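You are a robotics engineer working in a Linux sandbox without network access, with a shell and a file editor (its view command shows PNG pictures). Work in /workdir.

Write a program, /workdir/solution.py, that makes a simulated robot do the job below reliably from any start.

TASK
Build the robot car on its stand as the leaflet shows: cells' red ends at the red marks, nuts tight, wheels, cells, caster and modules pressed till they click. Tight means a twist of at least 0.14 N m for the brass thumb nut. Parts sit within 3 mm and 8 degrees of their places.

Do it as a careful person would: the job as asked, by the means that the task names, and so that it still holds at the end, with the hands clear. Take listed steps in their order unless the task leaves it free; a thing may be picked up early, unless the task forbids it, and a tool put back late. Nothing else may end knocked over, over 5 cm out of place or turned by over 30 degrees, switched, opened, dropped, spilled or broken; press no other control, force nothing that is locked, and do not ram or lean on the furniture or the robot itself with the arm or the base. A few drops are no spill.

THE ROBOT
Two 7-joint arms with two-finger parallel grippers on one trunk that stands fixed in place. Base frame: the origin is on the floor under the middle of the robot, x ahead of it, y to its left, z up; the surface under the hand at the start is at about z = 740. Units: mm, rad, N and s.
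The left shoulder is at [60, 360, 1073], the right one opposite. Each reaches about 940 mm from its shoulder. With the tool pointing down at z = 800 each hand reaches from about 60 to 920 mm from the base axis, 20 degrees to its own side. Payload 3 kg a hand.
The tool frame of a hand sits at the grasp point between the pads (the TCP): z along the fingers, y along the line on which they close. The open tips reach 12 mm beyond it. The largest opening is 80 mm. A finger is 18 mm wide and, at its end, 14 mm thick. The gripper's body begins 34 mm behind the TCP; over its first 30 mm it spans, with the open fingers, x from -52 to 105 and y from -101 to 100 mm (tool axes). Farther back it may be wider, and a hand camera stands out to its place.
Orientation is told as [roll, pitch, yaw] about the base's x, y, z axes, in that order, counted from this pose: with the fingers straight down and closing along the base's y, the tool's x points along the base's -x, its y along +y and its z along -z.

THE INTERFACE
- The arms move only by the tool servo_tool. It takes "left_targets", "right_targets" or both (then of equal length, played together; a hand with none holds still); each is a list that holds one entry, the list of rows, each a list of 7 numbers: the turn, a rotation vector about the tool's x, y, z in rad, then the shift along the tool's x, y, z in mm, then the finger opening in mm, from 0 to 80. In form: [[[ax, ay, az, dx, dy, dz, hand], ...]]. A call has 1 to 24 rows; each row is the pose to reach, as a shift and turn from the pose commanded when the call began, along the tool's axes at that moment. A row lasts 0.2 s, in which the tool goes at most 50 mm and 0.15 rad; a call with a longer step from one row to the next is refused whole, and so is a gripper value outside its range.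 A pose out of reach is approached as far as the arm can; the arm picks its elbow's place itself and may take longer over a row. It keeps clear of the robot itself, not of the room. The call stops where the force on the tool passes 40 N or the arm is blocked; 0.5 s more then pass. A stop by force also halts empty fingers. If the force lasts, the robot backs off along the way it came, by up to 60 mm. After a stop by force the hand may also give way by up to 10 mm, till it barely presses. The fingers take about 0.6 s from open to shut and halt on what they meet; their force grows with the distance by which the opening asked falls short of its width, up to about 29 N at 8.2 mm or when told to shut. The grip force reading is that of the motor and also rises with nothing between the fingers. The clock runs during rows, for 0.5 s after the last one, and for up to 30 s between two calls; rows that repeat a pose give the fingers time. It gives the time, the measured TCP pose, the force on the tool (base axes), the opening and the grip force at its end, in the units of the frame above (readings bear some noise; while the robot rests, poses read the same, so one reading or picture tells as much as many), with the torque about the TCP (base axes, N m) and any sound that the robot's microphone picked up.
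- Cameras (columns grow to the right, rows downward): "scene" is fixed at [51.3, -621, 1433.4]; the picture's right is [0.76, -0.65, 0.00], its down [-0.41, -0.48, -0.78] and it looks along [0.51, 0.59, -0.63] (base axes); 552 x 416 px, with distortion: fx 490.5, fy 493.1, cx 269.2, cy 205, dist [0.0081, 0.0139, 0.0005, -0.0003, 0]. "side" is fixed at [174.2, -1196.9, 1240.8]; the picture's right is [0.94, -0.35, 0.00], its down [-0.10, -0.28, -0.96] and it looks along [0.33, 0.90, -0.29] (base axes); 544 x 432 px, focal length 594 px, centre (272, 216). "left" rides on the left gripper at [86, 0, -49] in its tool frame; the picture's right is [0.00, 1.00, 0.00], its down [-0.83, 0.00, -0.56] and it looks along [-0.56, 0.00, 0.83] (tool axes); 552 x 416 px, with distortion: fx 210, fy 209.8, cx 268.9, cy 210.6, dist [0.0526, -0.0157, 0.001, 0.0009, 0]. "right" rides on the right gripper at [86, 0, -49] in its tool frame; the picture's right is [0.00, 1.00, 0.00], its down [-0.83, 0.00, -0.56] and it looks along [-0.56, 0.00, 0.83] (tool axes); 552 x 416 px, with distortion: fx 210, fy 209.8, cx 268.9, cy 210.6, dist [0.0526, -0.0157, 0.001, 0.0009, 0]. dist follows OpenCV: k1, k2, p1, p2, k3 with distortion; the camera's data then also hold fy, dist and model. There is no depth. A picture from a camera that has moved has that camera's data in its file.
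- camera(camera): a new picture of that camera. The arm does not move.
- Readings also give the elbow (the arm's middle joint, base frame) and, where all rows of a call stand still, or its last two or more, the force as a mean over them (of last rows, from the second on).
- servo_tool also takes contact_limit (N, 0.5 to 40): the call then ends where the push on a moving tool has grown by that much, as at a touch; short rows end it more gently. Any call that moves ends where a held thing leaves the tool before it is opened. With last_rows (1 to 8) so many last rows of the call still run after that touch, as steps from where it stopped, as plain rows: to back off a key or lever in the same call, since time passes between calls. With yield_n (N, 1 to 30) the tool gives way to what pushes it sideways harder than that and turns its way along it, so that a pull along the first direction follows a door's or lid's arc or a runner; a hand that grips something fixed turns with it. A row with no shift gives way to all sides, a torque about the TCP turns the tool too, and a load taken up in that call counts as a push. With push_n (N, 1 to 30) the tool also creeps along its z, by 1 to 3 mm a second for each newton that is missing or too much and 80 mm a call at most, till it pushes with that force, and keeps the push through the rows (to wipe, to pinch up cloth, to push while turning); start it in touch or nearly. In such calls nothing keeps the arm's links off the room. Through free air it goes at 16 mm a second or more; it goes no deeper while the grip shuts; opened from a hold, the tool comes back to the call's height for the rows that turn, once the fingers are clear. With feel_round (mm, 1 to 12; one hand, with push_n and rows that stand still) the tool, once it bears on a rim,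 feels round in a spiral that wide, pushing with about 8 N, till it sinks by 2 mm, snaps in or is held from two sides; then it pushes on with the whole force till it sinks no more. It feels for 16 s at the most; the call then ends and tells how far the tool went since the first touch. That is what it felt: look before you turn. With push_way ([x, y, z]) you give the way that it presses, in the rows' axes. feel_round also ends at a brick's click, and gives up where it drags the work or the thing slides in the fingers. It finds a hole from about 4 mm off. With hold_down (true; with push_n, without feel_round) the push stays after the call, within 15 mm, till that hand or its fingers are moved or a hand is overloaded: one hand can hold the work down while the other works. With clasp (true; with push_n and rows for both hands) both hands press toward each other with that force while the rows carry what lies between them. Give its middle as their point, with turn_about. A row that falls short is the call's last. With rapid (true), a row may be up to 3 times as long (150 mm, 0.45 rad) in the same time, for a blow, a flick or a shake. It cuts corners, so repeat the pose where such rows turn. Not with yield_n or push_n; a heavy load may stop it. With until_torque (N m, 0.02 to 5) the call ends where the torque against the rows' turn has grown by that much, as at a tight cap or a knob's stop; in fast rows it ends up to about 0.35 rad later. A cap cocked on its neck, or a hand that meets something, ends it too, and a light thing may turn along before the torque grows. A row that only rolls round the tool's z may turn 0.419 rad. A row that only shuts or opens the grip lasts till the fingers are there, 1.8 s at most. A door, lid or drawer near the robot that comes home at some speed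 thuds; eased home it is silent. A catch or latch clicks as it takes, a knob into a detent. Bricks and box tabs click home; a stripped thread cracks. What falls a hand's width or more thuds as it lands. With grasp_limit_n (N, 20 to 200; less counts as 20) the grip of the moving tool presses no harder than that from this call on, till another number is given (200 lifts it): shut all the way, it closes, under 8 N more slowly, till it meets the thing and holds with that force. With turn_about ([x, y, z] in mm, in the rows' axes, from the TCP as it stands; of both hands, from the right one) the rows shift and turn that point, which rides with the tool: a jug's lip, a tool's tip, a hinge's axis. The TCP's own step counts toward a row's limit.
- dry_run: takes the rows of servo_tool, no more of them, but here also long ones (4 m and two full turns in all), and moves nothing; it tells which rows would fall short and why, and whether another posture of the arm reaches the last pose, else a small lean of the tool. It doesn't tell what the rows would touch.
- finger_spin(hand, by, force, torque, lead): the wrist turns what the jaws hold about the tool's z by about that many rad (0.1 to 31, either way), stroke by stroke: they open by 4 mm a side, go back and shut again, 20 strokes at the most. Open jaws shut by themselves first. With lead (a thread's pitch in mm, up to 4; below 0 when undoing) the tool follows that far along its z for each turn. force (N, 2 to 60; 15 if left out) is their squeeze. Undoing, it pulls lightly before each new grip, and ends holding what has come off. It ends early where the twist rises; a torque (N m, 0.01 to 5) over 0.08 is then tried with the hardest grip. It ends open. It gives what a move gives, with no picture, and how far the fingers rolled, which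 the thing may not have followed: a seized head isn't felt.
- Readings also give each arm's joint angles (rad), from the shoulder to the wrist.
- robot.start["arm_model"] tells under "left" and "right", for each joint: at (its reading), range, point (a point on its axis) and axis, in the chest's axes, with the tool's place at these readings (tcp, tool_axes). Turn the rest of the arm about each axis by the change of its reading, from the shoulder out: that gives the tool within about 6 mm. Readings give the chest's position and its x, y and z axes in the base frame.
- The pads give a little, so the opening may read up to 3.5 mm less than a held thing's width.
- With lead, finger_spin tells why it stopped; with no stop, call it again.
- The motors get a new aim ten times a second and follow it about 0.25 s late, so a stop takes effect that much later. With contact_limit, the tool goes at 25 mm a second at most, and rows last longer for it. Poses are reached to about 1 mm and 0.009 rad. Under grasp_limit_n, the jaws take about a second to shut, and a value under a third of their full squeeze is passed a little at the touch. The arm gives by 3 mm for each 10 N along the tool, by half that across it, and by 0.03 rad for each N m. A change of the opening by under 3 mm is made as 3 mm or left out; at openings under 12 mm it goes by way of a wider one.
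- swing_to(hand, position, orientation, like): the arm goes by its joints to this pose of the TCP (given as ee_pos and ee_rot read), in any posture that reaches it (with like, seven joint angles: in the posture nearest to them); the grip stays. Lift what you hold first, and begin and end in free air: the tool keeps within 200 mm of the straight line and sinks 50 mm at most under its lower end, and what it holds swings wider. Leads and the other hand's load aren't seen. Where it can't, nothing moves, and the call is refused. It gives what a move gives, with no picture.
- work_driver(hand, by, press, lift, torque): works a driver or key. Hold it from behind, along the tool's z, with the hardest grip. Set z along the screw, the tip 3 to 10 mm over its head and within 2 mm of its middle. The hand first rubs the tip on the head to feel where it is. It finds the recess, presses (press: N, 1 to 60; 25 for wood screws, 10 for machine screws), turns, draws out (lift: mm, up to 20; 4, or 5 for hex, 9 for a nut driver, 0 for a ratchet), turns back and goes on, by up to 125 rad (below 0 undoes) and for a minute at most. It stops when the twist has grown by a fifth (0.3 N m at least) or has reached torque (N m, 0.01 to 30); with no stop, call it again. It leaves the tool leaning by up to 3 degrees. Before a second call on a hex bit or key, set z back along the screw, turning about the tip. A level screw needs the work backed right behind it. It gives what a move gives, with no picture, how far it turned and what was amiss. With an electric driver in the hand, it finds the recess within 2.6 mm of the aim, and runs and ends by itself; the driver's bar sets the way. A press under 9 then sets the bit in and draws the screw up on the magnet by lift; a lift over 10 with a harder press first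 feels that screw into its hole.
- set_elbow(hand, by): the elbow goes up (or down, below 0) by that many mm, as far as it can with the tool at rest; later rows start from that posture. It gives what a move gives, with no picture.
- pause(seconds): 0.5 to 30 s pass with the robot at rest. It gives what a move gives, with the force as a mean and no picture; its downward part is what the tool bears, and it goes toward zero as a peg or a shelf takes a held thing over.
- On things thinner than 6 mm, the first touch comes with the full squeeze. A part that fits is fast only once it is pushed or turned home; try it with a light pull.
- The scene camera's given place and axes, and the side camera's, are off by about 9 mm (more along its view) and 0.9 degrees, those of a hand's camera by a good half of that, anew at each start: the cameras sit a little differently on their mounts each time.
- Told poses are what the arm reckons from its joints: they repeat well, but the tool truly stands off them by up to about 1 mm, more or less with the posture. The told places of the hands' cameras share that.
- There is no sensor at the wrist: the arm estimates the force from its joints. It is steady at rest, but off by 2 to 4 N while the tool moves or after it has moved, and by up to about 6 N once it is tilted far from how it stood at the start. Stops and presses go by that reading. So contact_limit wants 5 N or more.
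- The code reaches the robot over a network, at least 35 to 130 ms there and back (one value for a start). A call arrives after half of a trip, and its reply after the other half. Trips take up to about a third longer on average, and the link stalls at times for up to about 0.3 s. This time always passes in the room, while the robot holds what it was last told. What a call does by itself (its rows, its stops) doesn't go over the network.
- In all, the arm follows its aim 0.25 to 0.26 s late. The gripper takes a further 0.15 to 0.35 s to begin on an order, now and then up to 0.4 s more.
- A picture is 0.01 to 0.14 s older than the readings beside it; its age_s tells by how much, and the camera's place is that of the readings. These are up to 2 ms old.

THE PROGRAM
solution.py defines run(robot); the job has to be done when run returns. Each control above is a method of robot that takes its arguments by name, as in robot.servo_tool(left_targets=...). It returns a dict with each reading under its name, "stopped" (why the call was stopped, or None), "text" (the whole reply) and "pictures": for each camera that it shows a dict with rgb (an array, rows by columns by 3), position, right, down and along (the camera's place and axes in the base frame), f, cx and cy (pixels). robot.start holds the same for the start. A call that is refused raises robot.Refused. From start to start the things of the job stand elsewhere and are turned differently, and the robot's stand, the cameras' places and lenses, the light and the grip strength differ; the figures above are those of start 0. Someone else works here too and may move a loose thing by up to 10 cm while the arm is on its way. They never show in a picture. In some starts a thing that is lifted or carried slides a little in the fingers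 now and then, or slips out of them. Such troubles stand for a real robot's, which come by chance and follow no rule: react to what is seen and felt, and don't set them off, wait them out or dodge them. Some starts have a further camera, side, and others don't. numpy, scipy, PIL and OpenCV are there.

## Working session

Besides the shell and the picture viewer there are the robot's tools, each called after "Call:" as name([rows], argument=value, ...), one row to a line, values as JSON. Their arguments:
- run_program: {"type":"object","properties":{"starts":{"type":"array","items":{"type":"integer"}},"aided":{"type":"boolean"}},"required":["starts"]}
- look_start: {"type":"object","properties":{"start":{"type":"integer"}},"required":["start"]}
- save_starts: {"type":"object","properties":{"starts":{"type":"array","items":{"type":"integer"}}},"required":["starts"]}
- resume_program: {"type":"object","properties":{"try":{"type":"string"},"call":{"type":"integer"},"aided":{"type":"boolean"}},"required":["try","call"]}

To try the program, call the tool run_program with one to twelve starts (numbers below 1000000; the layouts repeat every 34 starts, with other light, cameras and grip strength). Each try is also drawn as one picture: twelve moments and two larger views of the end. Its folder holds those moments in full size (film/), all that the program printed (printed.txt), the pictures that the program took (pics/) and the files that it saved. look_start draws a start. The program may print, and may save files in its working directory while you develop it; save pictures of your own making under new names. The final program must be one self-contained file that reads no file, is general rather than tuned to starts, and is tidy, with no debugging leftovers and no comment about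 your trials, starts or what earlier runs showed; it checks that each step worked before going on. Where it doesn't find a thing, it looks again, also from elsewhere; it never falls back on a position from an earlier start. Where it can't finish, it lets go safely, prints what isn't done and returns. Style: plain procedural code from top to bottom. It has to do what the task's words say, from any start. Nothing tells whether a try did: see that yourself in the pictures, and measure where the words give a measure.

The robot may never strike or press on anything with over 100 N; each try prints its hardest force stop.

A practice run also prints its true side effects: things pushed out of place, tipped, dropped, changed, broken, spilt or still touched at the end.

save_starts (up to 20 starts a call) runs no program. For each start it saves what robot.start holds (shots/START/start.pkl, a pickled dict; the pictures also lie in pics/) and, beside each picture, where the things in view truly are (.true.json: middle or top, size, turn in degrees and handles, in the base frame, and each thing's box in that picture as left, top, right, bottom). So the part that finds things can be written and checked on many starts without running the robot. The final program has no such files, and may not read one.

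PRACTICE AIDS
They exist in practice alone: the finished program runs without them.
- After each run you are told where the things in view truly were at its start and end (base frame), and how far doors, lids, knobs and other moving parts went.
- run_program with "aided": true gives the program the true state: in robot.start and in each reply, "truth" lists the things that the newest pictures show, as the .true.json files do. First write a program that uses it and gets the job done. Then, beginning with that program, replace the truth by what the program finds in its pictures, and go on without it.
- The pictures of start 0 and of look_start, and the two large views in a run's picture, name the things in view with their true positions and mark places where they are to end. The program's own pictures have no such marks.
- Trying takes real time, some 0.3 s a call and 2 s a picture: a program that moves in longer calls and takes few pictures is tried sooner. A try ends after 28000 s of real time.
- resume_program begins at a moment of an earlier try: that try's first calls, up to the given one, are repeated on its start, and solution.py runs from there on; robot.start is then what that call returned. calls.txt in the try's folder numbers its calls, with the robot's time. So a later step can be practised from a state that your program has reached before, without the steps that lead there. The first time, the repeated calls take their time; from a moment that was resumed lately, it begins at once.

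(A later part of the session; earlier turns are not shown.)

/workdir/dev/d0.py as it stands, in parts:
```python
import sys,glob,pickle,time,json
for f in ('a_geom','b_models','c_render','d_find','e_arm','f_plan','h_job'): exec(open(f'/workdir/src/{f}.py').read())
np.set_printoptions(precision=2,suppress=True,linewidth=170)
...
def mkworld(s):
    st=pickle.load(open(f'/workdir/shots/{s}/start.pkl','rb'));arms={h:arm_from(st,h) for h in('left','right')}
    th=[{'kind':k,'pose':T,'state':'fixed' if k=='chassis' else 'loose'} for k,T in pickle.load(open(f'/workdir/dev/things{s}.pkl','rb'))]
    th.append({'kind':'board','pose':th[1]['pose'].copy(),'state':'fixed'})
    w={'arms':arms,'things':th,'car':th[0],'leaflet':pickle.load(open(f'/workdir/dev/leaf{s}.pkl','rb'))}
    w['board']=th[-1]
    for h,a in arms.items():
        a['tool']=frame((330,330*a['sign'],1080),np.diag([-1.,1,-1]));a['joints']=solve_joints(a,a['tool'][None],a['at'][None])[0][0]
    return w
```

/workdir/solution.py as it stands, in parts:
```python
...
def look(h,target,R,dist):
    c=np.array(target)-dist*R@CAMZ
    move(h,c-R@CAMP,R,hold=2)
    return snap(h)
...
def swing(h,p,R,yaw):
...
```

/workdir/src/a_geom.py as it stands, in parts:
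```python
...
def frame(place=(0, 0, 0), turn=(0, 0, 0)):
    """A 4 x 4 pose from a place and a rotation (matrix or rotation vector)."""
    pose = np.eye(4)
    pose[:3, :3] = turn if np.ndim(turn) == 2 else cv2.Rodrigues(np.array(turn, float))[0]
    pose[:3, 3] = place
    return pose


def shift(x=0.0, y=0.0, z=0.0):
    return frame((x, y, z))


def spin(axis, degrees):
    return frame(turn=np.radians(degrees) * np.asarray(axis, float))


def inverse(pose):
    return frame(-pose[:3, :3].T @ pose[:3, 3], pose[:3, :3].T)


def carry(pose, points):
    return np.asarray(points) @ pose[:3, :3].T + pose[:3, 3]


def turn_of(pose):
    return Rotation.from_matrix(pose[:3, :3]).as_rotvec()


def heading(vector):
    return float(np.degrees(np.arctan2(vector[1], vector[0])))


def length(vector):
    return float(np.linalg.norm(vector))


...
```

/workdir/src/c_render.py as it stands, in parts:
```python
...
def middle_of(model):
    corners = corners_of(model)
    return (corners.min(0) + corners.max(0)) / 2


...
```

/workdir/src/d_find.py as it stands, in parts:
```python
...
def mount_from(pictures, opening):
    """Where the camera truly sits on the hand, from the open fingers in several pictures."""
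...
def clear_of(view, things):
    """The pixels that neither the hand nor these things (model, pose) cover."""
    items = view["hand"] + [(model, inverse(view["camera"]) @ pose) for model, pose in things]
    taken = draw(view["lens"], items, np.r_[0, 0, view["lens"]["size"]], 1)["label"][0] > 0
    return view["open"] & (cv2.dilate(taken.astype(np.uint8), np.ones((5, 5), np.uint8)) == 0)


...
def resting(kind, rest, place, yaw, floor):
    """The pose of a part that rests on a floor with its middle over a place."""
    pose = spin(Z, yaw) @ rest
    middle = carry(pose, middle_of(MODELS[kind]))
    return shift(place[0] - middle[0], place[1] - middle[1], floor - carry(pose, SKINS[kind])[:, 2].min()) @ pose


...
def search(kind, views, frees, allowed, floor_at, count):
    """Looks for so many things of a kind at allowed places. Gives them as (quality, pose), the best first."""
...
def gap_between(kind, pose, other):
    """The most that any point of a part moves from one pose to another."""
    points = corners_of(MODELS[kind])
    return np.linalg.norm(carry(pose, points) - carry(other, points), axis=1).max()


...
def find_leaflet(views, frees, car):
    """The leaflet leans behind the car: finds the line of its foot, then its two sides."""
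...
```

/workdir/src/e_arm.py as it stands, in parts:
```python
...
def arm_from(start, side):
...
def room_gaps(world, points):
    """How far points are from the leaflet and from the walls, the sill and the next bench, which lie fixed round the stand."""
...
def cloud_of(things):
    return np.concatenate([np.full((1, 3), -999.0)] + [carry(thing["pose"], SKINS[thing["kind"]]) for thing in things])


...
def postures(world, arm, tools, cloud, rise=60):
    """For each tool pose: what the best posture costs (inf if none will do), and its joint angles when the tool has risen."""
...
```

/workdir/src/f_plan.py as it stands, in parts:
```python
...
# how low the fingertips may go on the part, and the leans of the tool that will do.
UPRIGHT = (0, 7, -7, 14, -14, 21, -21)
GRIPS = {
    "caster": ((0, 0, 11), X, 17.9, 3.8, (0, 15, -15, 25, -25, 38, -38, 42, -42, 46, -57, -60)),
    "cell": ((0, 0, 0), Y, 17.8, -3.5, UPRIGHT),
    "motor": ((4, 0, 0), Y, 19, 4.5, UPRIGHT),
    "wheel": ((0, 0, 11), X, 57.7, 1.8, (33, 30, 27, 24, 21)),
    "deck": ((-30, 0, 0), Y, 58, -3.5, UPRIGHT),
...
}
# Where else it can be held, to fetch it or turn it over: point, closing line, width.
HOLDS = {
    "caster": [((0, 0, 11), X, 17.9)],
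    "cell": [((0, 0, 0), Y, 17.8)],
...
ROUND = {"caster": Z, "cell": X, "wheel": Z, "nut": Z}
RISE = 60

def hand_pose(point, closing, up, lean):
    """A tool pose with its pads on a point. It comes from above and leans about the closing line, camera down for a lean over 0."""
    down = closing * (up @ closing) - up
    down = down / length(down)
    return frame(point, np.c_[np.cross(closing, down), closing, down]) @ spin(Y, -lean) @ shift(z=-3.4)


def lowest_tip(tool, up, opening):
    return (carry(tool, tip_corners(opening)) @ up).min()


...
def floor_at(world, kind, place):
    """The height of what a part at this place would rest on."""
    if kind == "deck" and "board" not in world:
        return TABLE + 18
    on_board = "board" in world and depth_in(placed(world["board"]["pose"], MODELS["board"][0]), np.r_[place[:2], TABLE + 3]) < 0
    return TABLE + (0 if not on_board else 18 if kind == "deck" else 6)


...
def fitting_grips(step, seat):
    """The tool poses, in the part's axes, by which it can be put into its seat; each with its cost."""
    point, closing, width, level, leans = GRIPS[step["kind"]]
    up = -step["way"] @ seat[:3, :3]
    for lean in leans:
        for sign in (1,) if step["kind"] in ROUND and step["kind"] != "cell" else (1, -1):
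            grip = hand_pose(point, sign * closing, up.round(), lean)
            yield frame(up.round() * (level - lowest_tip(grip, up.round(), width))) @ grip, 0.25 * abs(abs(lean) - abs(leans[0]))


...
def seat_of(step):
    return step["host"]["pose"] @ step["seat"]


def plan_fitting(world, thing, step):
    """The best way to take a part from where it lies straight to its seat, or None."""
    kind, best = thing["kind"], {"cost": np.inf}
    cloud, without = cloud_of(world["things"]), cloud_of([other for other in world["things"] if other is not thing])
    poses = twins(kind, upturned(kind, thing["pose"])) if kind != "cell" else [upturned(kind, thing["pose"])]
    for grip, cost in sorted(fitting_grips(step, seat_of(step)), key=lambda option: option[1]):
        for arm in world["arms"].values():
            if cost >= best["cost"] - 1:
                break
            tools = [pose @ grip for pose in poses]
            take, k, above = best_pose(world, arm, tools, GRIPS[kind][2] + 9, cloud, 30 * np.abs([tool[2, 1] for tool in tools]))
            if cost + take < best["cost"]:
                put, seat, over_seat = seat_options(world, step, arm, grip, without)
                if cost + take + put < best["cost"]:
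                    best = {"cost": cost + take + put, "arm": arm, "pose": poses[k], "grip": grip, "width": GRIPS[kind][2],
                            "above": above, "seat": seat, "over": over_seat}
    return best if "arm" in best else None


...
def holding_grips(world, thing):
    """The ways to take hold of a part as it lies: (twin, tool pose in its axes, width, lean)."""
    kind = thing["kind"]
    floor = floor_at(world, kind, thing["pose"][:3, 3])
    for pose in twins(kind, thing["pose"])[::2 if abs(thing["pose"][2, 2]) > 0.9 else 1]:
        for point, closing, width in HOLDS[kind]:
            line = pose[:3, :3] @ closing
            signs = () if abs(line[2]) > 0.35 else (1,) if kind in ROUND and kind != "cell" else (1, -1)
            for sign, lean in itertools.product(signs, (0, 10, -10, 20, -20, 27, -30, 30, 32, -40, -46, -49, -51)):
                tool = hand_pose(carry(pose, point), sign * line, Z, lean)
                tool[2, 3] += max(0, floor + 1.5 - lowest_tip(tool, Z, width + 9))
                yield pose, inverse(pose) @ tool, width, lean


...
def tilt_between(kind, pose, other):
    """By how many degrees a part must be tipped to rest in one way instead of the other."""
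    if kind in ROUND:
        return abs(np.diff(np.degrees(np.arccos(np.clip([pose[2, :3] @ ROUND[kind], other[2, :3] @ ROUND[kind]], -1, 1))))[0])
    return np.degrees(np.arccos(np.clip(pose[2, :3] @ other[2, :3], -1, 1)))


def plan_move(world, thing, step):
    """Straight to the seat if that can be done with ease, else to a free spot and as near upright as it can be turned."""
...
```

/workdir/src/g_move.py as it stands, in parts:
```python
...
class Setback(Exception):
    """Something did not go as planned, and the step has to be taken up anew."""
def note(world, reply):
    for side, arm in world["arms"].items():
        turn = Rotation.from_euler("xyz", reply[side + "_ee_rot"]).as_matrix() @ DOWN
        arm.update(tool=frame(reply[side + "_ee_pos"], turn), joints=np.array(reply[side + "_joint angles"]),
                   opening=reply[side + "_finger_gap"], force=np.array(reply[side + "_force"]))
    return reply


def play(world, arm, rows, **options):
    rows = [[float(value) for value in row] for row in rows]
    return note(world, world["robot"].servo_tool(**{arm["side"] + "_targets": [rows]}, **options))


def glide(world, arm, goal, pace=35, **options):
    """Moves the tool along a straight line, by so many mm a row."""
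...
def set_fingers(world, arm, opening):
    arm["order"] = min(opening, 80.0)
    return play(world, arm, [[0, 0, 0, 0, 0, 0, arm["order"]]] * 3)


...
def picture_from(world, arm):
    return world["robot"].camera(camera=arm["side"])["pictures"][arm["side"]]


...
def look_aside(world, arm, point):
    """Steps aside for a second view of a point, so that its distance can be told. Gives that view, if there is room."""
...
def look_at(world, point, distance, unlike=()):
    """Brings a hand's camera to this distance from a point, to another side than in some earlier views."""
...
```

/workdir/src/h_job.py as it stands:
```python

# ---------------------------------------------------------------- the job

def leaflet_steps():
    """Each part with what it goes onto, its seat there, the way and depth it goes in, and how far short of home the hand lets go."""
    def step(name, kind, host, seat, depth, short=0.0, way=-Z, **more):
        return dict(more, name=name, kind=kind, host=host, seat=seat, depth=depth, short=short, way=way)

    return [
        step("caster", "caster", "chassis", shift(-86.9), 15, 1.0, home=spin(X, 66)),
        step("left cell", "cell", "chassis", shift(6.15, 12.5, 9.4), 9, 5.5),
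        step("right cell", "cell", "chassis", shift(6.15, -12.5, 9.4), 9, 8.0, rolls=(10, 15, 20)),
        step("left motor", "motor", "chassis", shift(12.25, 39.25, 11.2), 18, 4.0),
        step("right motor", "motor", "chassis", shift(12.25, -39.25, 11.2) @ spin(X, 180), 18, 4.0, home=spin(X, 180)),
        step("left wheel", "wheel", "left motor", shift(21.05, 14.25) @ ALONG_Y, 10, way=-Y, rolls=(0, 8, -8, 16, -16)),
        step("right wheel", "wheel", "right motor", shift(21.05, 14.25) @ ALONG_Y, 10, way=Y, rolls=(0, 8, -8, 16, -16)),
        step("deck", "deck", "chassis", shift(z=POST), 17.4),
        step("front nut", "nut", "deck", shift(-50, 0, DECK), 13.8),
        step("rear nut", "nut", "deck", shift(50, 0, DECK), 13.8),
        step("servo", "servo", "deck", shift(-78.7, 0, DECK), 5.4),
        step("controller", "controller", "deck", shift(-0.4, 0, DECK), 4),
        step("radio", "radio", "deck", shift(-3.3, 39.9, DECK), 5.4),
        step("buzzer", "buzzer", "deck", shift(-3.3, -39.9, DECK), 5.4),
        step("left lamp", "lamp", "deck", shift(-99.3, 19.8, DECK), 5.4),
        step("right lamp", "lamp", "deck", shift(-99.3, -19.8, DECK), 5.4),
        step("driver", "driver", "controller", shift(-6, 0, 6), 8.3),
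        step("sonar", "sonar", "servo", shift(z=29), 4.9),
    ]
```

```bash
cd /workdir && cat > src/h_track.py <<'EOF'


# ---------------------------------------------------------------- keeping track of the things

COUNTS = {kind: 2 if kind in ("motor", "wheel", "cell", "lamp", "nut") else 1 for kind in KINDS}
STATIONS = [("right", 450, -130, 960, 0, 0), ("right", 450, -420, 960, 0, 0), ("right", 740, -420, 960, 0, 0),
            ("right", 700, -130, 980, 0, 10), ("right", 580, 0, 980, 0, 10),
            ("left", 450, 280, 960, 0, 0), ("left", 700, 260, 980, 0, 10), ("left", 600, 280, 940, 70, 0)]


def middle_at(thing):
    return carry(thing["pose"], middle_of(MODELS[thing["kind"]]))


def drawn(things):
    return [(MODELS[thing["kind"]], thing["pose"]) for thing in things if thing["kind"] != "board" and thing["state"] not in ("held", "lost")]


def neighbours(world, thing):
    """The other things that may hide a thing or touch its outline."""
    near = cKDTree(cloud_of([thing])[::10])
    return drawn([other for other in world["things"] if other is not thing and near.query(cloud_of([other])[1::20])[0].min() < 50])


def on_table(world, place):
    if "car" not in world:
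        return 450 < place[0] < 900 and abs(place[1]) < 300
    return room_gaps(world, np.r_[place[:2], TABLE + 40][None])[0] > -25 and place[0] > 250 and place[1] > world["car"]["pose"][1, 3] - 600


def settled(world, kind, pose):
    """A found pose, set to the way of resting that it is close to."""
    rest = min((rest for rest, _ in KINDS[kind][1]), key=lambda rest: tilt_between(kind, rest, pose))
    middle = carry(pose, middle_of(MODELS[kind]))
    floor = floor_at(world, kind, middle)
    if kind == "chassis" or tilt_between(kind, rest, pose) > 7 or abs(carry(pose, SKINS[kind])[:, 2].min() - floor) > 3:
        return pose
    up = rest[2, :3]
    if kind in ROUND:
        axis = ROUND[kind]
        up = (up @ axis) * axis + length(np.cross(up, axis)) * np.cross(axis, np.cross(pose[2, :3], axis)) / length(np.cross(pose[2, :3], axis))
    pose = frame(turn=np.cross(pose[:3, :3] @ up, Z)) @ pose
    return resting(kind, pose, middle, 0, floor)


def find(world, kind, views, allowed, count, hidden):
    """The poses of up to so many things of a kind that the views show clearly, outside what the hidden things cover."""
    frees = [clear_of(view, hidden) for view in views]
    found = search(kind, views, frees, allowed, functools.partial(floor_at, world), count)
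    return [settled(world, kind, pose) for quality, pose in found[:count] if quality > 0.55]


def take_stock(world, views):
    """Adds the things that are still unknown, as far as the views show them."""
    for kind, count in COUNTS.items():
        missing = count - sum(thing["kind"] == kind for thing in world["things"])
        for pose in find(world, kind, views, functools.partial(on_table, world), missing, drawn(world["things"])) if missing else ():
            thing = {"kind": kind, "pose": pose, "state": "fitted" if kind == "chassis" else "loose"}
            world["things"].append(thing)
            if kind == "chassis":
                world["car"] = thing
                world["leaflet"] = find_leaflet(views, [clear_of(view, drawn([thing])) for view in views], pose)
            if kind == "deck" and "board" not in world:
                world["board"] = {"kind": "board", "pose": pose, "state": "fixed"}
                world["things"].append(world["board"])


def survey(world):
    """Looks the table over with both hands' cameras, and learns from the same pictures how these sit on the hands."""
    shots = {side: [] for side in world["arms"]}
    for side, x, y, z, yaw, pitch in STATIONS:
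        arm = world["arms"][side]
        tool = shift(x, y, z) @ spin(Z, yaw) @ spin(Y, pitch) @ frame(turn=DOWN)
        swing(world, arm, postures(world, arm, tool[None], cloud_of([]), 0)[1][0])
        shots[side].append((picture_from(world, arm), arm["tool"]))
    views = []
    for side, arm in world["arms"].items():
        arm["mount"] = mount_from([picture for picture, _ in shots[side]], arm["opening"])[0]
        views += [view_of(picture, tool, arm["mount"], arm["opening"]) for picture, tool in shots[side]]
    take_stock(world, views)


def spot_again(world, thing, views, radius):
    """Looks for a loose thing within a radius of where it was. Tells whether it is there."""
    last = middle_at(thing)
    poses = find(world, thing["kind"], views, lambda place: length((place - last)[:2]) < radius, 1,
                 drawn([other for other in world["things"] if other is not thing]))
    if poses:
        thing.update(pose=poses[0], state="loose")
    return bool(poses)


def refine(world, thing, views, slack, sigmas=(1.5, 1.2, 1, 1)):
    """A thing's pose, fitted closely to the views, and how well it agrees with them."""
    return fit(MODELS[thing["kind"]], thing["pose"], views, slack, sigmas, neighbours(world, thing))


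def locate_host(world, host, views):
    """Measures where the car and the part that takes the next one stand, as the working hand sees them."""
    fitted = [thing for thing in world["things"] if thing["state"] == "fitted"]
    base = next((thing for thing in fitted if thing["kind"] == "deck"), world["car"])
    pose, agreement = refine(world, base, views, (2, 2, 1.5, 0.3, 0.3, 0.7), (2, 1.5, 1.2, 1, 1))
    change = pose @ inverse(base["pose"])
    for thing in fitted:
        thing["pose"] = change @ thing["pose"]
    if host is not base:
        host["pose"], agreement = refine(world, host, views, (0.3, 0.3, 0.3, 0.4, 0.4, 0.4))
    return agreement


def locate_load(world, arm, views, slack, sigmas=(1.5, 1.2, 1, 1)):
    """Measures how the held part sits in the hand."""
    load = arm["load"]
    fitted = drawn([thing for thing in world["things"] if thing["state"] == "fitted"])
    own = [dict(view, camera=arm["mount"], hand=view["hand"][:1]) for view in views]
    load["in hand"], agreement = fit(MODELS[load["kind"]], load["in hand"], own, slack, sigmas, prior=load["gripped"])
    return agreement
EOF
cat > src/i_job.py <<'EOF'


# ---------------------------------------------------------------- handling the parts

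def same_twin(kind, pose, like):
    """Of the poses in which a part looks the same, the one nearest to another."""
    if kind in ROUND:
        turn = Rotation.from_matrix((inverse(pose) @ like)[:3, :3]).as_quat()
        return pose @ spin(ROUND[kind], np.degrees(2 * np.arctan2(turn[:3] @ ROUND[kind], turn[3])))
    return min((pose @ spin(Z, turn) for turn in range(0, 360, SYMMETRY.get(kind, 360))), key=lambda twin: gap_between(kind, twin, like))


def pick(world, thing, plan):
    arm, kind = plan["arm"], thing["kind"]
    if arm["order"] != min(80, plan["width"] + 24):
        set_fingers(world, arm, plan["width"] + 24)
    swing(world, arm, plan["above"])
    views = [look(world, arm)]
    views += look_aside(world, arm, middle_at(thing))
    if not spot_again(world, thing, views, 25 + 0.3 * np.ptp(SKINS[kind], axis=0).max()):
        thing["state"] = "lost"
        raise Setback("it is not where it was")
    thing["pose"] = same_twin(kind, thing["pose"], plan["pose"])
    if gap_between(kind, thing["pose"], plan["pose"]) > 8:
        raise Setback("it lies otherwise than thought")
    thing["pose"], agreement = refine(world, thing, views, (2, 2, 1.5, 0.7, 0.7, 4))
    log("found", agreement, inverse(plan["pose"]) @ thing["pose"])
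    arm["order"] = min(80, plan["width"] + 9)
    glide(world, arm, shift(z=22) @ thing["pose"] @ plan["grip"])
    views.append(look(world, arm))
    before = thing["pose"]
    thing["pose"], agreement = refine(world, thing, views, (1, 1, 1, 0.7, 0.7, 2), (1.2, 1, 1))
    log("hover", agreement, inverse(before) @ thing["pose"])
    show(views, thing, neighbours(world, thing))
    goal = thing["pose"] @ plan["grip"]
    glide(world, arm, shift(z=16) @ goal)
    reply = glide(world, arm, goal, pace=4, contact_limit=7)
    log("down", reply["stopped"], inverse(goal) @ arm["tool"], arm["force"])
    if (arm["tool"] - goal)[2, 3] > 2:
        glide(world, arm, shift(z=RISE) @ goal)
        raise Setback("the fingers met something")
    in_hand = inverse(arm["tool"]) @ thing["pose"]
    set_fingers(world, arm, 0)
    log("shut", arm["opening"], plan["width"], inverse(goal) @ arm["tool"], arm["force"])
    if not -4.5 < arm["opening"] - plan["width"] < 1.5:
        set_fingers(world, arm, plan["width"] + 9)
        glide(world, arm, shift(z=RISE) @ goal)
        raise Setback("the fingers did not take it as planned")
    ideal = inverse(plan["grip"])
    off = in_hand @ plan["grip"]
    gripped = frame(off[:3, 3] * (1, 0, 1), turn_of(off) * (0, 1, 0)) @ ideal
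    thing.update({"state": "held", "in hand": gripped, "gripped": gripped})
    arm["load"] = thing
    glide(world, arm, shift(z=15) @ arm["tool"], pace=8)
    glide(world, arm, shift(z=RISE) @ goal)


def let_go(world, arm, opening):
    thing, arm["load"] = arm["load"], None
    thing.update(pose=arm["tool"] @ thing["in hand"], state="loose")
    set_fingers(world, arm, opening)


def set_down(world, thing, plan):
    arm, kind = plan["arm"], thing["kind"]
    swing(world, arm, plan["over"])
    views = [look(world, arm)]
    agreement = locate_load(world, arm, views, (1, 0.5, 1, 1.5, 4, 1.5), (2, 1.5, 1.2, 1, 1))
    log("load", agreement, thing["in hand"] @ inverse(thing["gripped"]))
    show_load(views, arm)
    goal = plan["goal"] @ inverse(thing["in hand"])
    glide(world, arm, shift(z=6) @ goal)
    reply = glide(world, arm, shift(z=-0.3) @ goal, pace=1.2, contact_limit=5)
    log("set", reply["stopped"], (arm["tool"] - goal)[:3, 3], arm["force"])
    let_go(world, arm, plan["width"] + 9)
    glide(world, arm, shift(z=20) @ arm["tool"], pace=8)
    glide(world, arm, shift(z=RISE) @ goal)
    thing["moved"] = True
    thing["pose"] = settled(world, kind, thing["pose"])
    views = [look(world, arm)]
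    if not spot_again(world, thing, views, 40):
        thing["state"] = "lost"
    show(views, thing, [])


def press(world, arm, way, goal):
    for force in (4, 8, 12, 16, 20, 25, 30):
        reply = play(world, arm, [[0, 0, 0, 0, 0, 0, arm["order"]]] * 7, push_n=force, push_way=(way @ arm["tool"][:3, :3]).tolist())
        log("  press", force, reply["stopped"], (arm["tool"] - goal)[:3, 3], arm["force"], arm["opening"])
        if "click" in reply["text"]:
            return True
    return False


def put_in(world, thing, step, plan):
    arm, kind, host, way = plan["arm"], thing["kind"], step["host"], step["way"]
    swing(world, arm, plan["over"])
    views = [look(world, arm)]
    views += look_aside(world, arm, seat_of(step)[:3, 3])
    for height in (step["depth"] + 5, step["depth"] + 2):
        before = host["pose"]
        agreement = locate_host(world, host, views)
        log("host", agreement, inverse(before) @ host["pose"])
        agreement = locate_load(world, arm, views, (0.7, 0.4, 0.7, 1.5, 3, 1.5), (2, 1.5, 1.2, 1, 1))
        log("load", agreement, thing["in hand"] @ inverse(thing["gripped"]))
        goal = host["pose"] @ plan["seat"] @ inverse(thing["in hand"])
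        if way[2] == 0 and height > step["depth"] + 2:
            glide(world, arm, frame(25 * Z - way * height) @ goal)
        glide(world, arm, frame(-way * height) @ goal, pace=20)
        if height > step["depth"] + 2:
            views.append(look(world, arm))
    show(views, host, neighbours(world, host))
    show_load(views, arm)
    log("aim", inverse(frame(-way * height) @ goal) @ arm["tool"], arm["force"])
    reply = glide(world, arm, frame(-way * step["short"]) @ goal, pace=1.5, contact_limit=6)
    log("in", reply["stopped"], (arm["tool"] - goal)[:3, 3], arm["force"])
    clicked = "click" in reply["text"]
    if not clicked and step["short"] < 2 and kind not in ("deck", "nut"):
        clicked = press(world, arm, way, goal)
    if kind == "nut":
        for k in range(4):
            reply = note(world, world["robot"].finger_spin(hand=arm["side"], by=20, force=15, torque=0.2, lead=2))
            log("spin", reply["text"][-420:], (arm["tool"] - goal)[:3, 3])
            if (arm["tool"] - goal)[2, 3] < 2:
                break
    let_go(world, arm, GRIPS[kind][2] + 4)
    if way[2] == 0:
        glide(world, arm, frame(-way * 12) @ arm["tool"], pace=8)
    glide(world, arm, shift(z=25) @ arm["tool"], pace=8)
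    thing.update(pose=seat_of(step), state="fitted")
    if not clicked and step["short"] >= 2:
        top = carry(seat_of(step), SKINS[kind])[:, 2].max()
        tool = frame(np.r_[goal[:2, 3], top + 12.3], goal[:3, :3])
        tool = hand_pose(np.r_[middle_at(thing)[:2], top + 8.9], Y * np.sign(goal[1, 1]), Z, 0)
        arm["order"] = 0
        glide(world, arm, shift(z=25) @ tool)
        set_fingers(world, arm, 0)
        show([look(world, arm)], thing, neighbours(world, thing))
        reply = glide(world, arm, tool, pace=2, contact_limit=6)
        log("touch", reply["stopped"], (arm["tool"] - tool)[:3, 3], arm["force"])
        clicked = "click" in reply["text"] or press(world, arm, way, tool)
        glide(world, arm, shift(z=25) @ tool, pace=8)
    glide(world, arm, shift(z=35) @ arm["tool"])
    set_fingers(world, arm, 80)
    views = [look(world, arm)]
    views += look_aside(world, arm, seat_of(step)[:3, 3])
    locate_host(world, host, views)
    thing["pose"] = seat_of(step)
    pose, agreement = refine(world, thing, views, (2, 2, 3, 3, 3, 3), (2, 1.5, 1.2, 1, 1))
    log("check", clicked, agreement, inverse(seat_of(step)) @ pose)
    show(views, thing, neighbours(world, thing))


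def find_lost(world, thing):
    views = []
    for distance in (200, 280):
        views.append(look_at(world, middle_at(thing), distance, views))
        if spot_again(world, thing, views, 180):
            return
    raise Setback("it can't be found")


def fit_part(world, step):
    """Takes a part to its seat, turning it over on the table first where that is needed."""
    loose = [thing for thing in world["things"] if thing["kind"] == step["kind"] and thing["state"] != "fitted"]
    if not loose:
        return None
    seat = seat_of(step)
    thing = min(loose, key=lambda thing: length(middle_at(thing) - seat[:3, 3]) + 10 * (thing["kind"] == "motor") * tilt_between("motor", thing["pose"], seat))
    for _ in range(6):
        try:
            if thing["state"] == "lost":
                find_lost(world, thing)
            plan = plan_move(world, thing, step)
            if plan is None:
                log("no plan")
                return None
            log_plan(step, plan)
            pick(world, thing, plan)
            if "goal" in plan:
                set_down(world, thing, plan)
            else:
                put_in(world, thing, step, plan)
                return thing
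        except Setback as setback:
            log("setback", setback)
    return None


def begin(robot):
    world = {"robot": robot, "arms": {side: arm_from(robot.start, side) for side in ("left", "right")}, "things": [], "done": {}}
    note(world, robot.start)
    survey(world)
    world["done"]["chassis"] = world["car"]
    return world


def run(robot):
    world = begin(robot)
    for step in leaflet_steps():
        if step["name"] in world["done"] or step["host"] not in world["done"]:
            continue
        checkpoint(world, step)
        step["host"] = world["done"][step["host"]]
        thing = fit_part(world, step)
        if thing:
            world["done"][step["name"]] = thing
    checkpoint(world, {"name": "end"})
EOF
python - <<'EOF'
s=open('/workdir/src/h_job.py').read()
s=s.replace("# ---------------------------------------------------------------- the job","# ---------------------------------------------------------------- the leaflet")
open('/workdir/src/b_steps.py','w').write(s)
import os;os.remove('/workdir/src/h_job.py')
p='/workdir/src/f_plan.py';s=open(p).read()
s=s.replace('RISE = 60','SYMMETRY = {"servo": 180, "radio": 180, "buzzer": 90}\nRISE = 60')
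open(p,'w').write(s)
EOF
cat > dev/dbg.py <<'EOF'


# ================================================================ DEV ONLY
import pickle, time, json, os, glob, traceback
np.set_printoptions(precision=1, suppress=True, linewidth=200)
class D: calls = 0; n = 0; t = 0; name = 'start'; cpu0 = time.process_time(); real0 = time.time(); file = None; k = 0
def fmt(a):
    if isinstance(a, np.ndarray) and a.shape == (4, 4): return '[' + ' '.join(f'{v:.1f}' for v in a[:3, 3]) + ' | ' + ' '.join(f'{v:.1f}' for v in np.degrees(turn_of(a))) + ']'
    if isinstance(a, np.ndarray): return '(' + ' '.join(f'{v:.1f}' for v in a.ravel()) + ')'
    if isinstance(a, float): return f'{a:.2f}'
    return str(a)
def log(*a):
    if D.file is None: D.file = open('log.txt', 'a')
    D.file.write(f'{D.calls} ' + ' '.join(fmt(x) for x in a) + '\n'); D.file.flush()
def lean_of(T): return np.degrees(np.arccos(np.clip(-T[2, 2], -1, 1))) * np.sign(-T[2, 0])
def log_plan(step, p):
    end = p['goal'] if 'goal' in p else step['host']['pose'] @ p['seat']
    log('PLAN', 'set' if 'goal' in p else 'fit', p['arm']['side'], f"lean {lean_of(p['pose'] @ p['grip']):.0f}>{lean_of(end @ p['grip']):.0f} w {p['width']} cost {p['cost']:.0f}", p['pose'][:3, 3], end[:3, 3])
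def slim(v): return {'rgb': v['rgb'].astype(np.uint8), 'camera': v['camera'], 'lens': (v['lens']['matrix'], v['lens']['dist']), 'opening': v.get('opening'), 'hand': [(next((k for k, m in MODELS.items() if m is h[0]), None), h[1]) for h in v['hand']]}
def kind_of(m): return next(k for k, x in MODELS.items() if x is m)
def show(views, thing, others):
    D.n += 1; log('show', D.n)
    pickle.dump({'views': [slim(v) for v in views], 'items': [(thing['kind'], thing['pose'])] + [(kind_of(m), p) for m, p in others], 'name': D.name}, open(f'show{D.n:03d}.pk', 'wb'))
def show_load(views, arm):
    show([dict(v, camera=arm['mount'], hand=v['hand'][:1]) for v in views], {'kind': arm['load']['kind'], 'pose': arm['load']['in hand']}, [])
_view_of = view_of
def view_of(picture, tool, mount, opening): return dict(_view_of(picture, tool, mount, opening), opening=opening)
class Stop(BaseException): pass
def checkpoint(world, step):
    D.name = step['name']; D.k += 1
    log(f'=== {D.name} t={D.t:.0f} cpu={time.process_time() - D.cpu0:.0f} real={time.time() - D.real0:.0f}')
    pickle.dump(({k: v for k, v in world.items() if k != 'robot'}, D.t, D.calls), open(f'world_{D.calls:04d}.pk', 'wb'))
    if CONFIG.get('until') == D.name: raise Stop()
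class Spy:
    def __init__(s, robot): s.robot = robot; s.start = robot.start; s.Refused = robot.Refused
    def __getattr__(s, name):
        def call(**kw):
            t0 = time.time()
            try: r = getattr(s.robot, name)(**kw)
            except s.Refused as e: log('REFUSED', name, str(e)[:300]); D.calls += CONFIG.get('count_refused', 0); raise
            D.calls += 1; D.t = r.get('t', D.t)
            with open('texts.txt', 'a') as f: f.write(f"{D.calls} {name} real={time.time() - t0:.1f} pics={list(r.get('pictures', {}))} { {k: v for k, v in kw.items() if 'targets' not in k and k not in ('like', 'position', 'orientation')} } {r.get('text')!r}\n")
            if r.get('stopped') and 'contact_limit' not in kw: log('STOPPED', name, r['stopped'])
            for line in (r.get('text') or '').split('\n'):
                if any(w in line.lower() for w in ('sound', 'click', 'thud', 'heard', 'microphone')): log('SOUND', line[:200])
            return r
        return call
CONFIG = json.load(open('/workdir/dev/config.json'))
_begin, _run, _steps = begin, run, leaflet_steps
def leaflet_steps(): return [s for s in _steps() if s['name'] not in CONFIG.get('skip', [])]
def begin(robot):
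    if robot.start['t'] < 0.5: return _begin(robot)
    best = None
    for folder in CONFIG['resume']:
        for f in glob.glob(f'/workdir/runs/{folder}/world_*.pk'):
            w, t, calls = pickle.load(open(f, 'rb'))
            e = abs(t - robot.start['t']) + sum(np.abs(a['joints'] - robot.start[h + '_joint angles']).sum() * 100 for h, a in w['arms'].items())
            if best is None or e < best[0]: best = (e, w, calls, f)
    log('resumed', best[3], best[0]); w = best[1]; D.calls = best[2]; D.t = robot.start['t']; w['robot'] = robot; note(w, robot.start); return w
def run(robot):
    try: _run(Spy(robot))
    except Stop: pass
    except Exception: log(traceback.format_exc()); print(traceback.format_exc()[-700:])
    log(f'END t={D.t:.0f} cpu={time.process_time() - D.cpu0:.0f} real={time.time() - D.real0:.0f}')
EOF
cat > mk.sh <<'EOF'
#!/bin/bash
cd /workdir; cat src/*.py dev/dbg.py > solution.py; [ -n "$1" ] && echo "$1" > dev/config.json; python -m py_compile solution.py && cat dev/config.json
EOF
chmod +x mk.sh; sed -i "s/for f in ('a_geom','b_models','c_render','d_find','e_arm','f_plan','h_job'): exec(open(f'\/workdir\/src\/{f}.py').read())/for f in sorted(glob.glob('\/workdir\/src\/*.py')): exec(compile(open(f).read(),f,'exec'))/" dev/d0.py; head -3 dev/d0.py; sed -i "s/a\['tool'\]=frame((330,330\*a\['sign'\],1080),np.diag(\[-1.,1,-1\]));/a['opening']=80.;a['tool']=frame((330,330*a['sign'],1080),np.diag([-1.,1,-1]));/" dev/d0.py; cd dev; export OMP_NUM_THREADS=1 OPENBLAS_NUM_THREADS=1; python t17.py 0 5
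```

```text
import sys,glob,pickle,time,json
for f in sorted(glob.glob('/workdir/src/*.py')): exec(compile(open(f).read(),f,'exec'))
np.set_printoptions(precision=2,suppress=True,linewidth=170)
0 caste FAIL; Lcell R1>-0[7]; Rcell FAIL; Lmoto L-4>0[9]; Rmoto R0>-0[7]; Lwhee r-0>0[1] l0>0[1] l0>0[1]; Rwhee l-0>-0[1] R33>-59[5]; deck L1>-0[12]; front R-1>-0[2]; rear  R1>-0[2]; servo r27>-55[7] L0>-0[2]; contr R-1>-0[7]; radio r32>32[9] l-0>-0[1] l-0>-0[1]; buzze r32>-52[6] l0>0[1] l0>0[1]; Llamp l1>-1[1] r32>-52[6] R0>-0[5]; Rlamp FAIL; drive L0>-0[7]; sonar FAIL T=22
5 caste L-12>-15[12]; Lcell L-2>-1[7]; Rcell l-0>-0[2] l0>0[1] l0>0[1]; Lmoto L-3>-1[9]; Rmoto R-2>-1[8]; Lwhee r0>0[1] l0>0[1] l0>0[1]; Rwhee l-0>1[1] R33>-59[4]; deck l10>10[3] l30>30[4] l-20>-20[3]; front R26>24[8]; rear  R2>-1[2]; servo r20>-55[8] R0>-1[2]; contr R1>-1[10]; radio r10>9[2] l-0>-0[1] l-0>-0[1]; buzze r32>-52[7] l0>0[1] l0>0[1]; Llamp r32>-52[6] L0>-1[5]; Rlamp r32>-52[10] L0>-1[5]; drive FAIL; sonar r32>-56[4] L0>-1[1] T=30
```

```bash
cd /workdir && python - <<'EOF'
p='/workdir/src/f_plan.py';s=open(p).read()
a=s.index('UPRIGHT =');b=s.index('# Where else it can be held')
s=s[:a]+'''UPRIGHT = [(0, 7, -7, 14, -14, 21, -21)]
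GRIPS = {
    "caster": ((0, 0, 11), X, 17.9, 4.2, [(0, 12, -12, 22, -22), (40, 36, 44), (-57, -53, -61)]),
    "cell": ((0, 0, 0), Y, 17.8, -3, UPRIGHT),
    "motor": ((4, 0, 0), Y, 19, 4.5, UPRIGHT),
    "wheel": ((0, 0, 11), X, 57.7, 1.8, [(33, 30, 27), (90, 80, 70), (-90, -80, -70)]),
    "deck": ((-30, 0, 0), Y, 58, -3.5, UPRIGHT),
    "nut": ((0, 0, 10), X, 21.3, 6.5, [(0, 12, -12, 18, -18, 24, -24)]),
    "servo": ((0, 0, 25), Y, 31, 13.5, UPRIGHT),
    "controller": ((-6, 0, 10), Y, 52.6, 7.2, UPRIGHT),
    "radio": ((0, 0, 20), X, 18, 10, UPRIGHT),
    "buzzer": ((0, 0, 14), X, 13.6, 8.5, UPRIGHT),
    "lamp": ((0, 0, 15), Y, 11.9, 8.5, UPRIGHT),
    "driver": ((2.2, 0, 20), Y, 21.7, 12, UPRIGHT),
    "sonar": ((2, 0, 20), Y, 44.9, 14, UPRIGHT),
}
'''+s[b:]
s=s.replace('''    for lean in leans:
        for sign in (1,) if step["kind"] in ROUND and step["kind"] != "cell" else (1, -1):
            grip = hand_pose(point, sign * closing, up.round(), lean)
            yield frame(up.round() * (level - lowest_tip(grip, up.round(), width))) @ grip, 0.25 * abs(abs(lean) - abs(leans[0]))
''','''    for group in leans:
        for lean, sign in itertools.product(group, (1,) if step["kind"] in ROUND and step["kind"] != "cell" else (1, -1)):
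            grip = hand_pose(point, sign * closing, up, lean)
            yield frame(up * (level - lowest_tip(grip, up, width))) @ grip, 0.25 * abs(lean - group[0])
''').replace('up = -step["way"] @ seat[:3, :3]','up = (-step["way"] @ seat[:3, :3]).round()')
s=s.replace('def lowest_tip','''def opening_for(kind, width):
    """How far the fingers stand open as they come down round a part."""
    return min(80, width + (16 if kind == "caster" else 9))


def lowest_tip''')
s=s.replace('GRIPS[kind][2] + 9','opening_for(kind, GRIPS[kind][2])').replace('width + 9','opening_for(kind, width)')
s=s.replace('"caster": [((0, 0, 11), X, 17.9)]','"caster": [((0, 0, 13), X, 17.9), ((0, 0, 1.5), X, 27.8)]')
open(p,'w').write(s)
p='/workdir/src/i_job.py';s=open(p).read()
s=s.replace('min(80, plan["width"] + 9)','opening_for(kind, plan["width"])').replace('plan["width"] + 9','opening_for(kind, plan["width"])')
open(p,'w').write(s)
p='/workdir/src/b_steps.py';s=open(p).read()
s=s.replace('rolls=(0, 8, -8, 16, -16))','rolls=(0, 8, -8, 16, -16), home=spin(X, 90))').replace('9, 8.0, rolls=(10, 15, 20))','9, 10.0, rolls=(10, 15, 20))')
open(p,'w').write(s)
p='/workdir/src/h_track.py';s=open(p).read()
s=s.replace('''    if kind == "chassis" or tilt_between''','''    if kind == "chassis":
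        return frame(pose[:3, 3]) @ spin(Z, heading(pose[:2, 0]))
    if tilt_between''')
open(p,'w').write(s)
p='/workdir/dev/d0.py';s=open(p).read()
s=s.replace("    w['board']=th[-1]\n","    w['board']=th[-1]\n    th[1]['pose']=settled({},'deck',th[1]['pose']);th[-1]['pose']=th[1]['pose'].copy()\n    for t in th[:-1]: t['pose']=settled(w,t['kind'],t['pose'])\n")
open(p,'w').write(s)
EOF
cd dev; export OMP_NUM_THREADS=1 OPENBLAS_NUM_THREADS=1; (python t17.py 0 2 4 6 8 10 > /tmp/a.txt &  python t17.py 1 3 5 7 9 11 > /tmp/b.txt; wait); cat /tmp/a.txt /tmp/b.txt
```

```text
0 caste l-0>32[1] R9>-57[5]; Lcell R0>0[6]; Rcell L-0>0[6]; Lmoto L-0>0[7]; Rmoto R0>0[7]; Lwhee r20>-64[6] L0>0[2]; Rwhee l27>-63[3] R0>0[2]; deck L0>0[12]; front R0>0[2]; rear  R0>0[2]; servo r27>-55[6] L0>0[2]; contr R-0>0[7]; radio r32>32[9] l-0>-0[1] l-0>-0[1]; buzze r32>-52[6] R0>0[5]; Llamp l0>-0[1] r32>-52[6] R0>0[5]; Rlamp FAIL; drive L0>0[7]; sonar FAIL T=16
2 caste l-0>-44[4] L9>-57[5]; Lcell R-0>0[6]; Rcell L-7>-17[9]; Lmoto L0>0[7]; Rmoto R-0>0[7]; Lwhee r27>-63[6] R0>0[2]; Rwhee l27>-63[4] R0>0[2]; deck R-0>0[12]; front r-10>-10[7] R0>0[2]; rear  R0>0[2]; servo r32>-53[3] R0>0[2]; contr FAIL; radio r-0>-0[1] l-0>-0[1] l-0>-0[1]; buzze r32>-52[6] L0>0[5]; Llamp r-46>35[13] R0>0[5]; Rlamp r32>-52[6] L0>0[5]; drive R-0>0[8]; sonar r-0>0[1] l30>-57[5] L0>0[1] T=20
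4 caste FAIL; Lcell L0>0[6]; Rcell L-0>0[8]; Lmoto L0>0[7]; Rmoto R-0>0[7]; Lwhee r-49>41[4] L0>0[2]; Rwhee l27>-63[3] R0>0[2]; deck L-0>0[12]; front R0>0[8]; rear  R0>0[2]; servo r32>-53[4] R0>0[2]; contr L-0>0[7]; radio r-0>-0[2] l-0>-0[1] l-0>-0[1]; buzze r0>0[2] l32>-52[7] L0>0[5]; Llamp r0>0[1] l32>-52[6] R0>0[5]; Rlamp r32>-52[6] R0>0[5]; drive r32>32[6] L0>0[7]; sonar r30>-57[7] L0>0[1] T=18
6 caste L0>0[4]; Lcell L-0>0[6]; Rcell L-0>0[8]; Lmoto L0>0[7]; Rmoto L0>0[7]; Lwhee r-49>41[5] L0>-8[3]; Rwhee l27>-63[3] R0>0[2]; deck L-0>0[12]; front R0>0[2]; rear  R0>0[2]; servo l32>-53[4] L0>0[2]; contr R0>0[7]; radio FAIL; buzze FAIL; Llamp r30>-51[13] L0>0[5]; Rlamp r32>-52[7] R0>0[5]; drive R-0>0[7]; sonar r30>-57[5] L0>0[1] T=15
8 caste FAIL; Lcell L-0>0[6]; Rcell FAIL; Lmoto L-0>0[7]; Rmoto R-3>0[8]; Lwhee r27>-63[3] L0>0[2]; Rwhee l27>-63[3] R0>0[2]; deck L-0>0[12]; front R0>0[9]; rear  R-0>0[4]; servo r32>-53[6] R0>0[2]; contr R-0>0[7]; radio FAIL; buzze FAIL; Llamp r32>-52[7] R0>0[5]; Rlamp r32>-52[7] L0>0[5]; drive L-0>0[7]; sonar l30>-57[5] L0>0[1] T=15
10 caste FAIL; Lcell L0>0[6]; Rcell L-0>0[6]; Lmoto L0>0[7]; Rmoto L-0>0[7]; Lwhee r27>-63[3] L0>0[2]; Rwhee L-3>8[4]; deck L0>0[12]; front R0>0[2]; rear  R0>0[2]; servo l32>-53[3] R0>0[2]; contr R-0>0[7]; radio r-0>0[1] l-0>-0[1] l-0>-0[1]; buzze FAIL; Llamp r32>-52[6] L0>0[5]; Rlamp r32>-52[6] L0>0[5]; drive R-0>0[7]; sonar r32>-55[4] L0>0[1] T=13
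1 caste FAIL; Lcell L0>0[6]; Rcell L-0>0[6]; Lmoto L-0>0[7]; Rmoto L-0>0[7]; Lwhee r27>-63[3] L0>0[2]; Rwhee l27>-63[3] L0>0[3]; deck L-7>-7[13]; front FAIL; rear  R-18>-18[8]; servo r-40>36[9] L0>0[2]; contr L0>0[7]; radio r10>10[3] l-0>-0[1] l-0>-0[1]; buzze FAIL; Llamp r-0>0[1] l32>-52[6] L0>0[5]; Rlamp r32>-52[6] L0>0[5]; drive R-7>-7[8]; sonar r30>-57[4] R0>0[1] T=16
3 caste L33>-57[6]; Lcell R-0>0[6]; Rcell L0>0[6]; Lmoto L0>0[7]; Rmoto R-0>0[7]; Lwhee r27>-63[6] R0>8[4]; Rwhee l27>-63[3] R0>0[2]; deck L-0>0[12]; front FAIL; rear  FAIL; servo r-40>-40[3] r32>-53[6] R0>0[2]; contr R0>0[7]; radio r-20>-20[2] l-0>-0[1] l-0>-0[1]; buzze r32>-52[7] R0>0[5]; Llamp r32>-52[7] L0>0[5]; Rlamp r32>-52[6] L0>0[5]; drive R-0>0[7]; sonar r30>-57[5] L0>0[1] T=22
5 caste L0>0[4]; Lcell L-0>0[6]; Rcell R0>0[7]; Lmoto L-0>0[7]; Rmoto R-0>0[7]; Lwhee r27>-63[3] L0>0[2]; Rwhee l27>-63[3] R0>0[2]; deck r32>32[4] l-20>-20[3] l-20>-20[3]; front R24>24[9]; rear  R-0>0[2]; servo r0>-0[3] l32>-53[4] R0>0[2]; contr R0>0[10]; radio r10>10[2] l-0>-0[1] l-0>-0[1]; buzze r32>-52[6] L0>0[5]; Llamp r32>-52[6] L0>0[5]; Rlamp r32>-52[10] L0>0[5]; drive FAIL; sonar r30>-57[5] L0>0[1] T=18
7 caste L14>-57[6]; Lcell L0>0[6]; Rcell L-0>0[7]; Lmoto L0>0[7]; Rmoto r-0>0[1] R0>0[7]; Lwhee l27>-63[4] L0>0[3]; Rwhee l27>-63[4] L0>0[3]; deck L-0>0[12]; front FAIL; rear  R0>0[2]; servo l32>-53[3] L0>0[2]; contr Rnan>0[7]; radio r10>10[3] l-0>-0[1] l-0>-0[1]; buzze FAIL; Llamp r30>-51[11] L0>0[5]; Rlamp r-49>35[8] R0>0[5]; drive R-0>0[7]; sonar l30>-57[5] L0>0[1] T=19
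9 caste l-0>-44[1] R9>-57[5]; Lcell L0>0[6]; Rcell FAIL; Lmoto L-0>0[7]; Rmoto R-10>-7[10]; Lwhee r27>-63[3] L0>0[2]; Rwhee l27>-63[3] L0>0[3]; deck Lnan>0[12]; front FAIL; rear  R-18>-18[13]; servo l-0>-0[1] r32>-53[3] L0>0[2]; contr L-0>0[7]; radio FAIL; buzze r32>-52[6] L0>0[5]; Llamp l32>-52[6] L0>0[5]; Rlamp r32>-52[6] L0>0[5]; drive R-7>-7[8]; sonar r30>-57[5] L0>0[1] T=16
11 caste lnan>24[1] L13>-53[7]; Lcell L-0>0[6]; Rcell L0>0[8]; Lmoto L-0>0[7]; Rmoto R0>0[7]; Lwhee r27>-63[3] L0>0[3]; Rwhee l27>-63[3] R0>-0[6]; deck L0>0[12]; front R0>0[2]; rear  R0>0[2]; servo r0>-0[3] l32>-53[3] L0>0[3]; contr R-0>0[7]; radio FAIL; buzze FAIL; Llamp r32>-52[6] L0>0[5]; Rlamp r-10>-10[2] r32>-52[9] L0>0[5]; drive L7>7[9]; sonar r30>-57[4] L0>0[1] T=13/workdir/dev/t17.py:11: RuntimeWarning: invalid value encountered in arccos
  le=lambda T:np.degrees(np.arccos(-T[2,2]))*np.sign(-T[2,0])
```

```bash
cd /workdir && ./mk.sh '{"until":"left wheel"}'
```

```text
{"until":"left wheel"}
```

Call:
run_program(starts=[6])

```text
start 6: the program ran to its end; ended at 410 s after 273 calls; force stops 0; side effects: none; picture: runs/011_start6/film.png
truly, at the start (base frame, mm): gear motor middle [524.0, 342.0, 751.0], turned -15.0 degrees; gear motor middle [618.0, -169.0, 751.0], turned 33.0 degrees; upper deck middle [647.0, 124.0, 762.0], turned -90.0 degrees; lithium cell middle [417.0, 243.0, 749.0], turned -150.0 degrees; lithium cell middle [632.0, 234.0, 756.0], turned -25.0 degrees; ball caster middle [709.0, 234.0, 765.0], turned -90.0 degrees; car wheel middle [847.0, 378.0, 750.0], turned 8.0 degrees; car wheel middle [713.0, -135.0, 750.0], turned -14.0 degrees; brass thumb nut middle [776.0, -204.0, 747.0], turned 115.0 degrees; brass thumb nut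 middle [787.0, -259.0, 747.0], turned 77.0 degrees; car controller middle [715.0, -375.0, 747.0], turned -83.0 degrees; steering servo middle [442.0, -8.0, 747.0], turned 11.0 degrees; headlamp middle [636.0, -382.0, 746.0], turned -103.0 degrees; headlamp middle [739.0, -281.0, 746.0], turned 66.0 degrees; car buzzer middle [875.0, -316.0, 747.0], turned 170.0 degrees; radio module middle [929.0, -310.0, 744.0], turned 59.0 degrees
truly, at the end (base frame, mm): gear motor middle [687.0, 28.0, 778.0], turned 0.0 degrees; gear motor middle [687.0, -65.0, 787.0], turned 0.0 degrees; upper deck middle [647.0, 124.0, 762.0], turned -90.0 degrees; lithium cell middle [682.0, -32.0, 776.0], turned -89.0 degrees; lithium cell middle [682.0, -7.0, 776.0], turned -89.0 degrees; ball caster middle [588.0, -19.0, 767.0], turned -175.0 degrees; car wheel middle [847.0, 378.0, 750.0], turned 8.0 degrees; car wheel middle [713.0, -135.0, 750.0], turned -14.0 degrees; brass thumb nut middle [776.0, -204.0, 747.0], turned 115.0 degrees; brass thumb nut middle [787.0, -259.0, 747.0], turned 77.0 degrees; car controller middle [715.0, -375.0, 747.0], turned -83.0 degrees; steering servo middle [442.0, -8.0, 747.0], turned 11.0 degrees; headlamp middle [636.0, -382.0, 746.0], turned -103.0 degrees; headlamp middle [739.0, -281.0, 746.0], turned 66.0 degrees; car buzzer middle [875.0, -316.0, 747.0], turned 170.0 degrees; radio module middle [929.0, -310.0, 744.0], turned 59.0 degrees
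```

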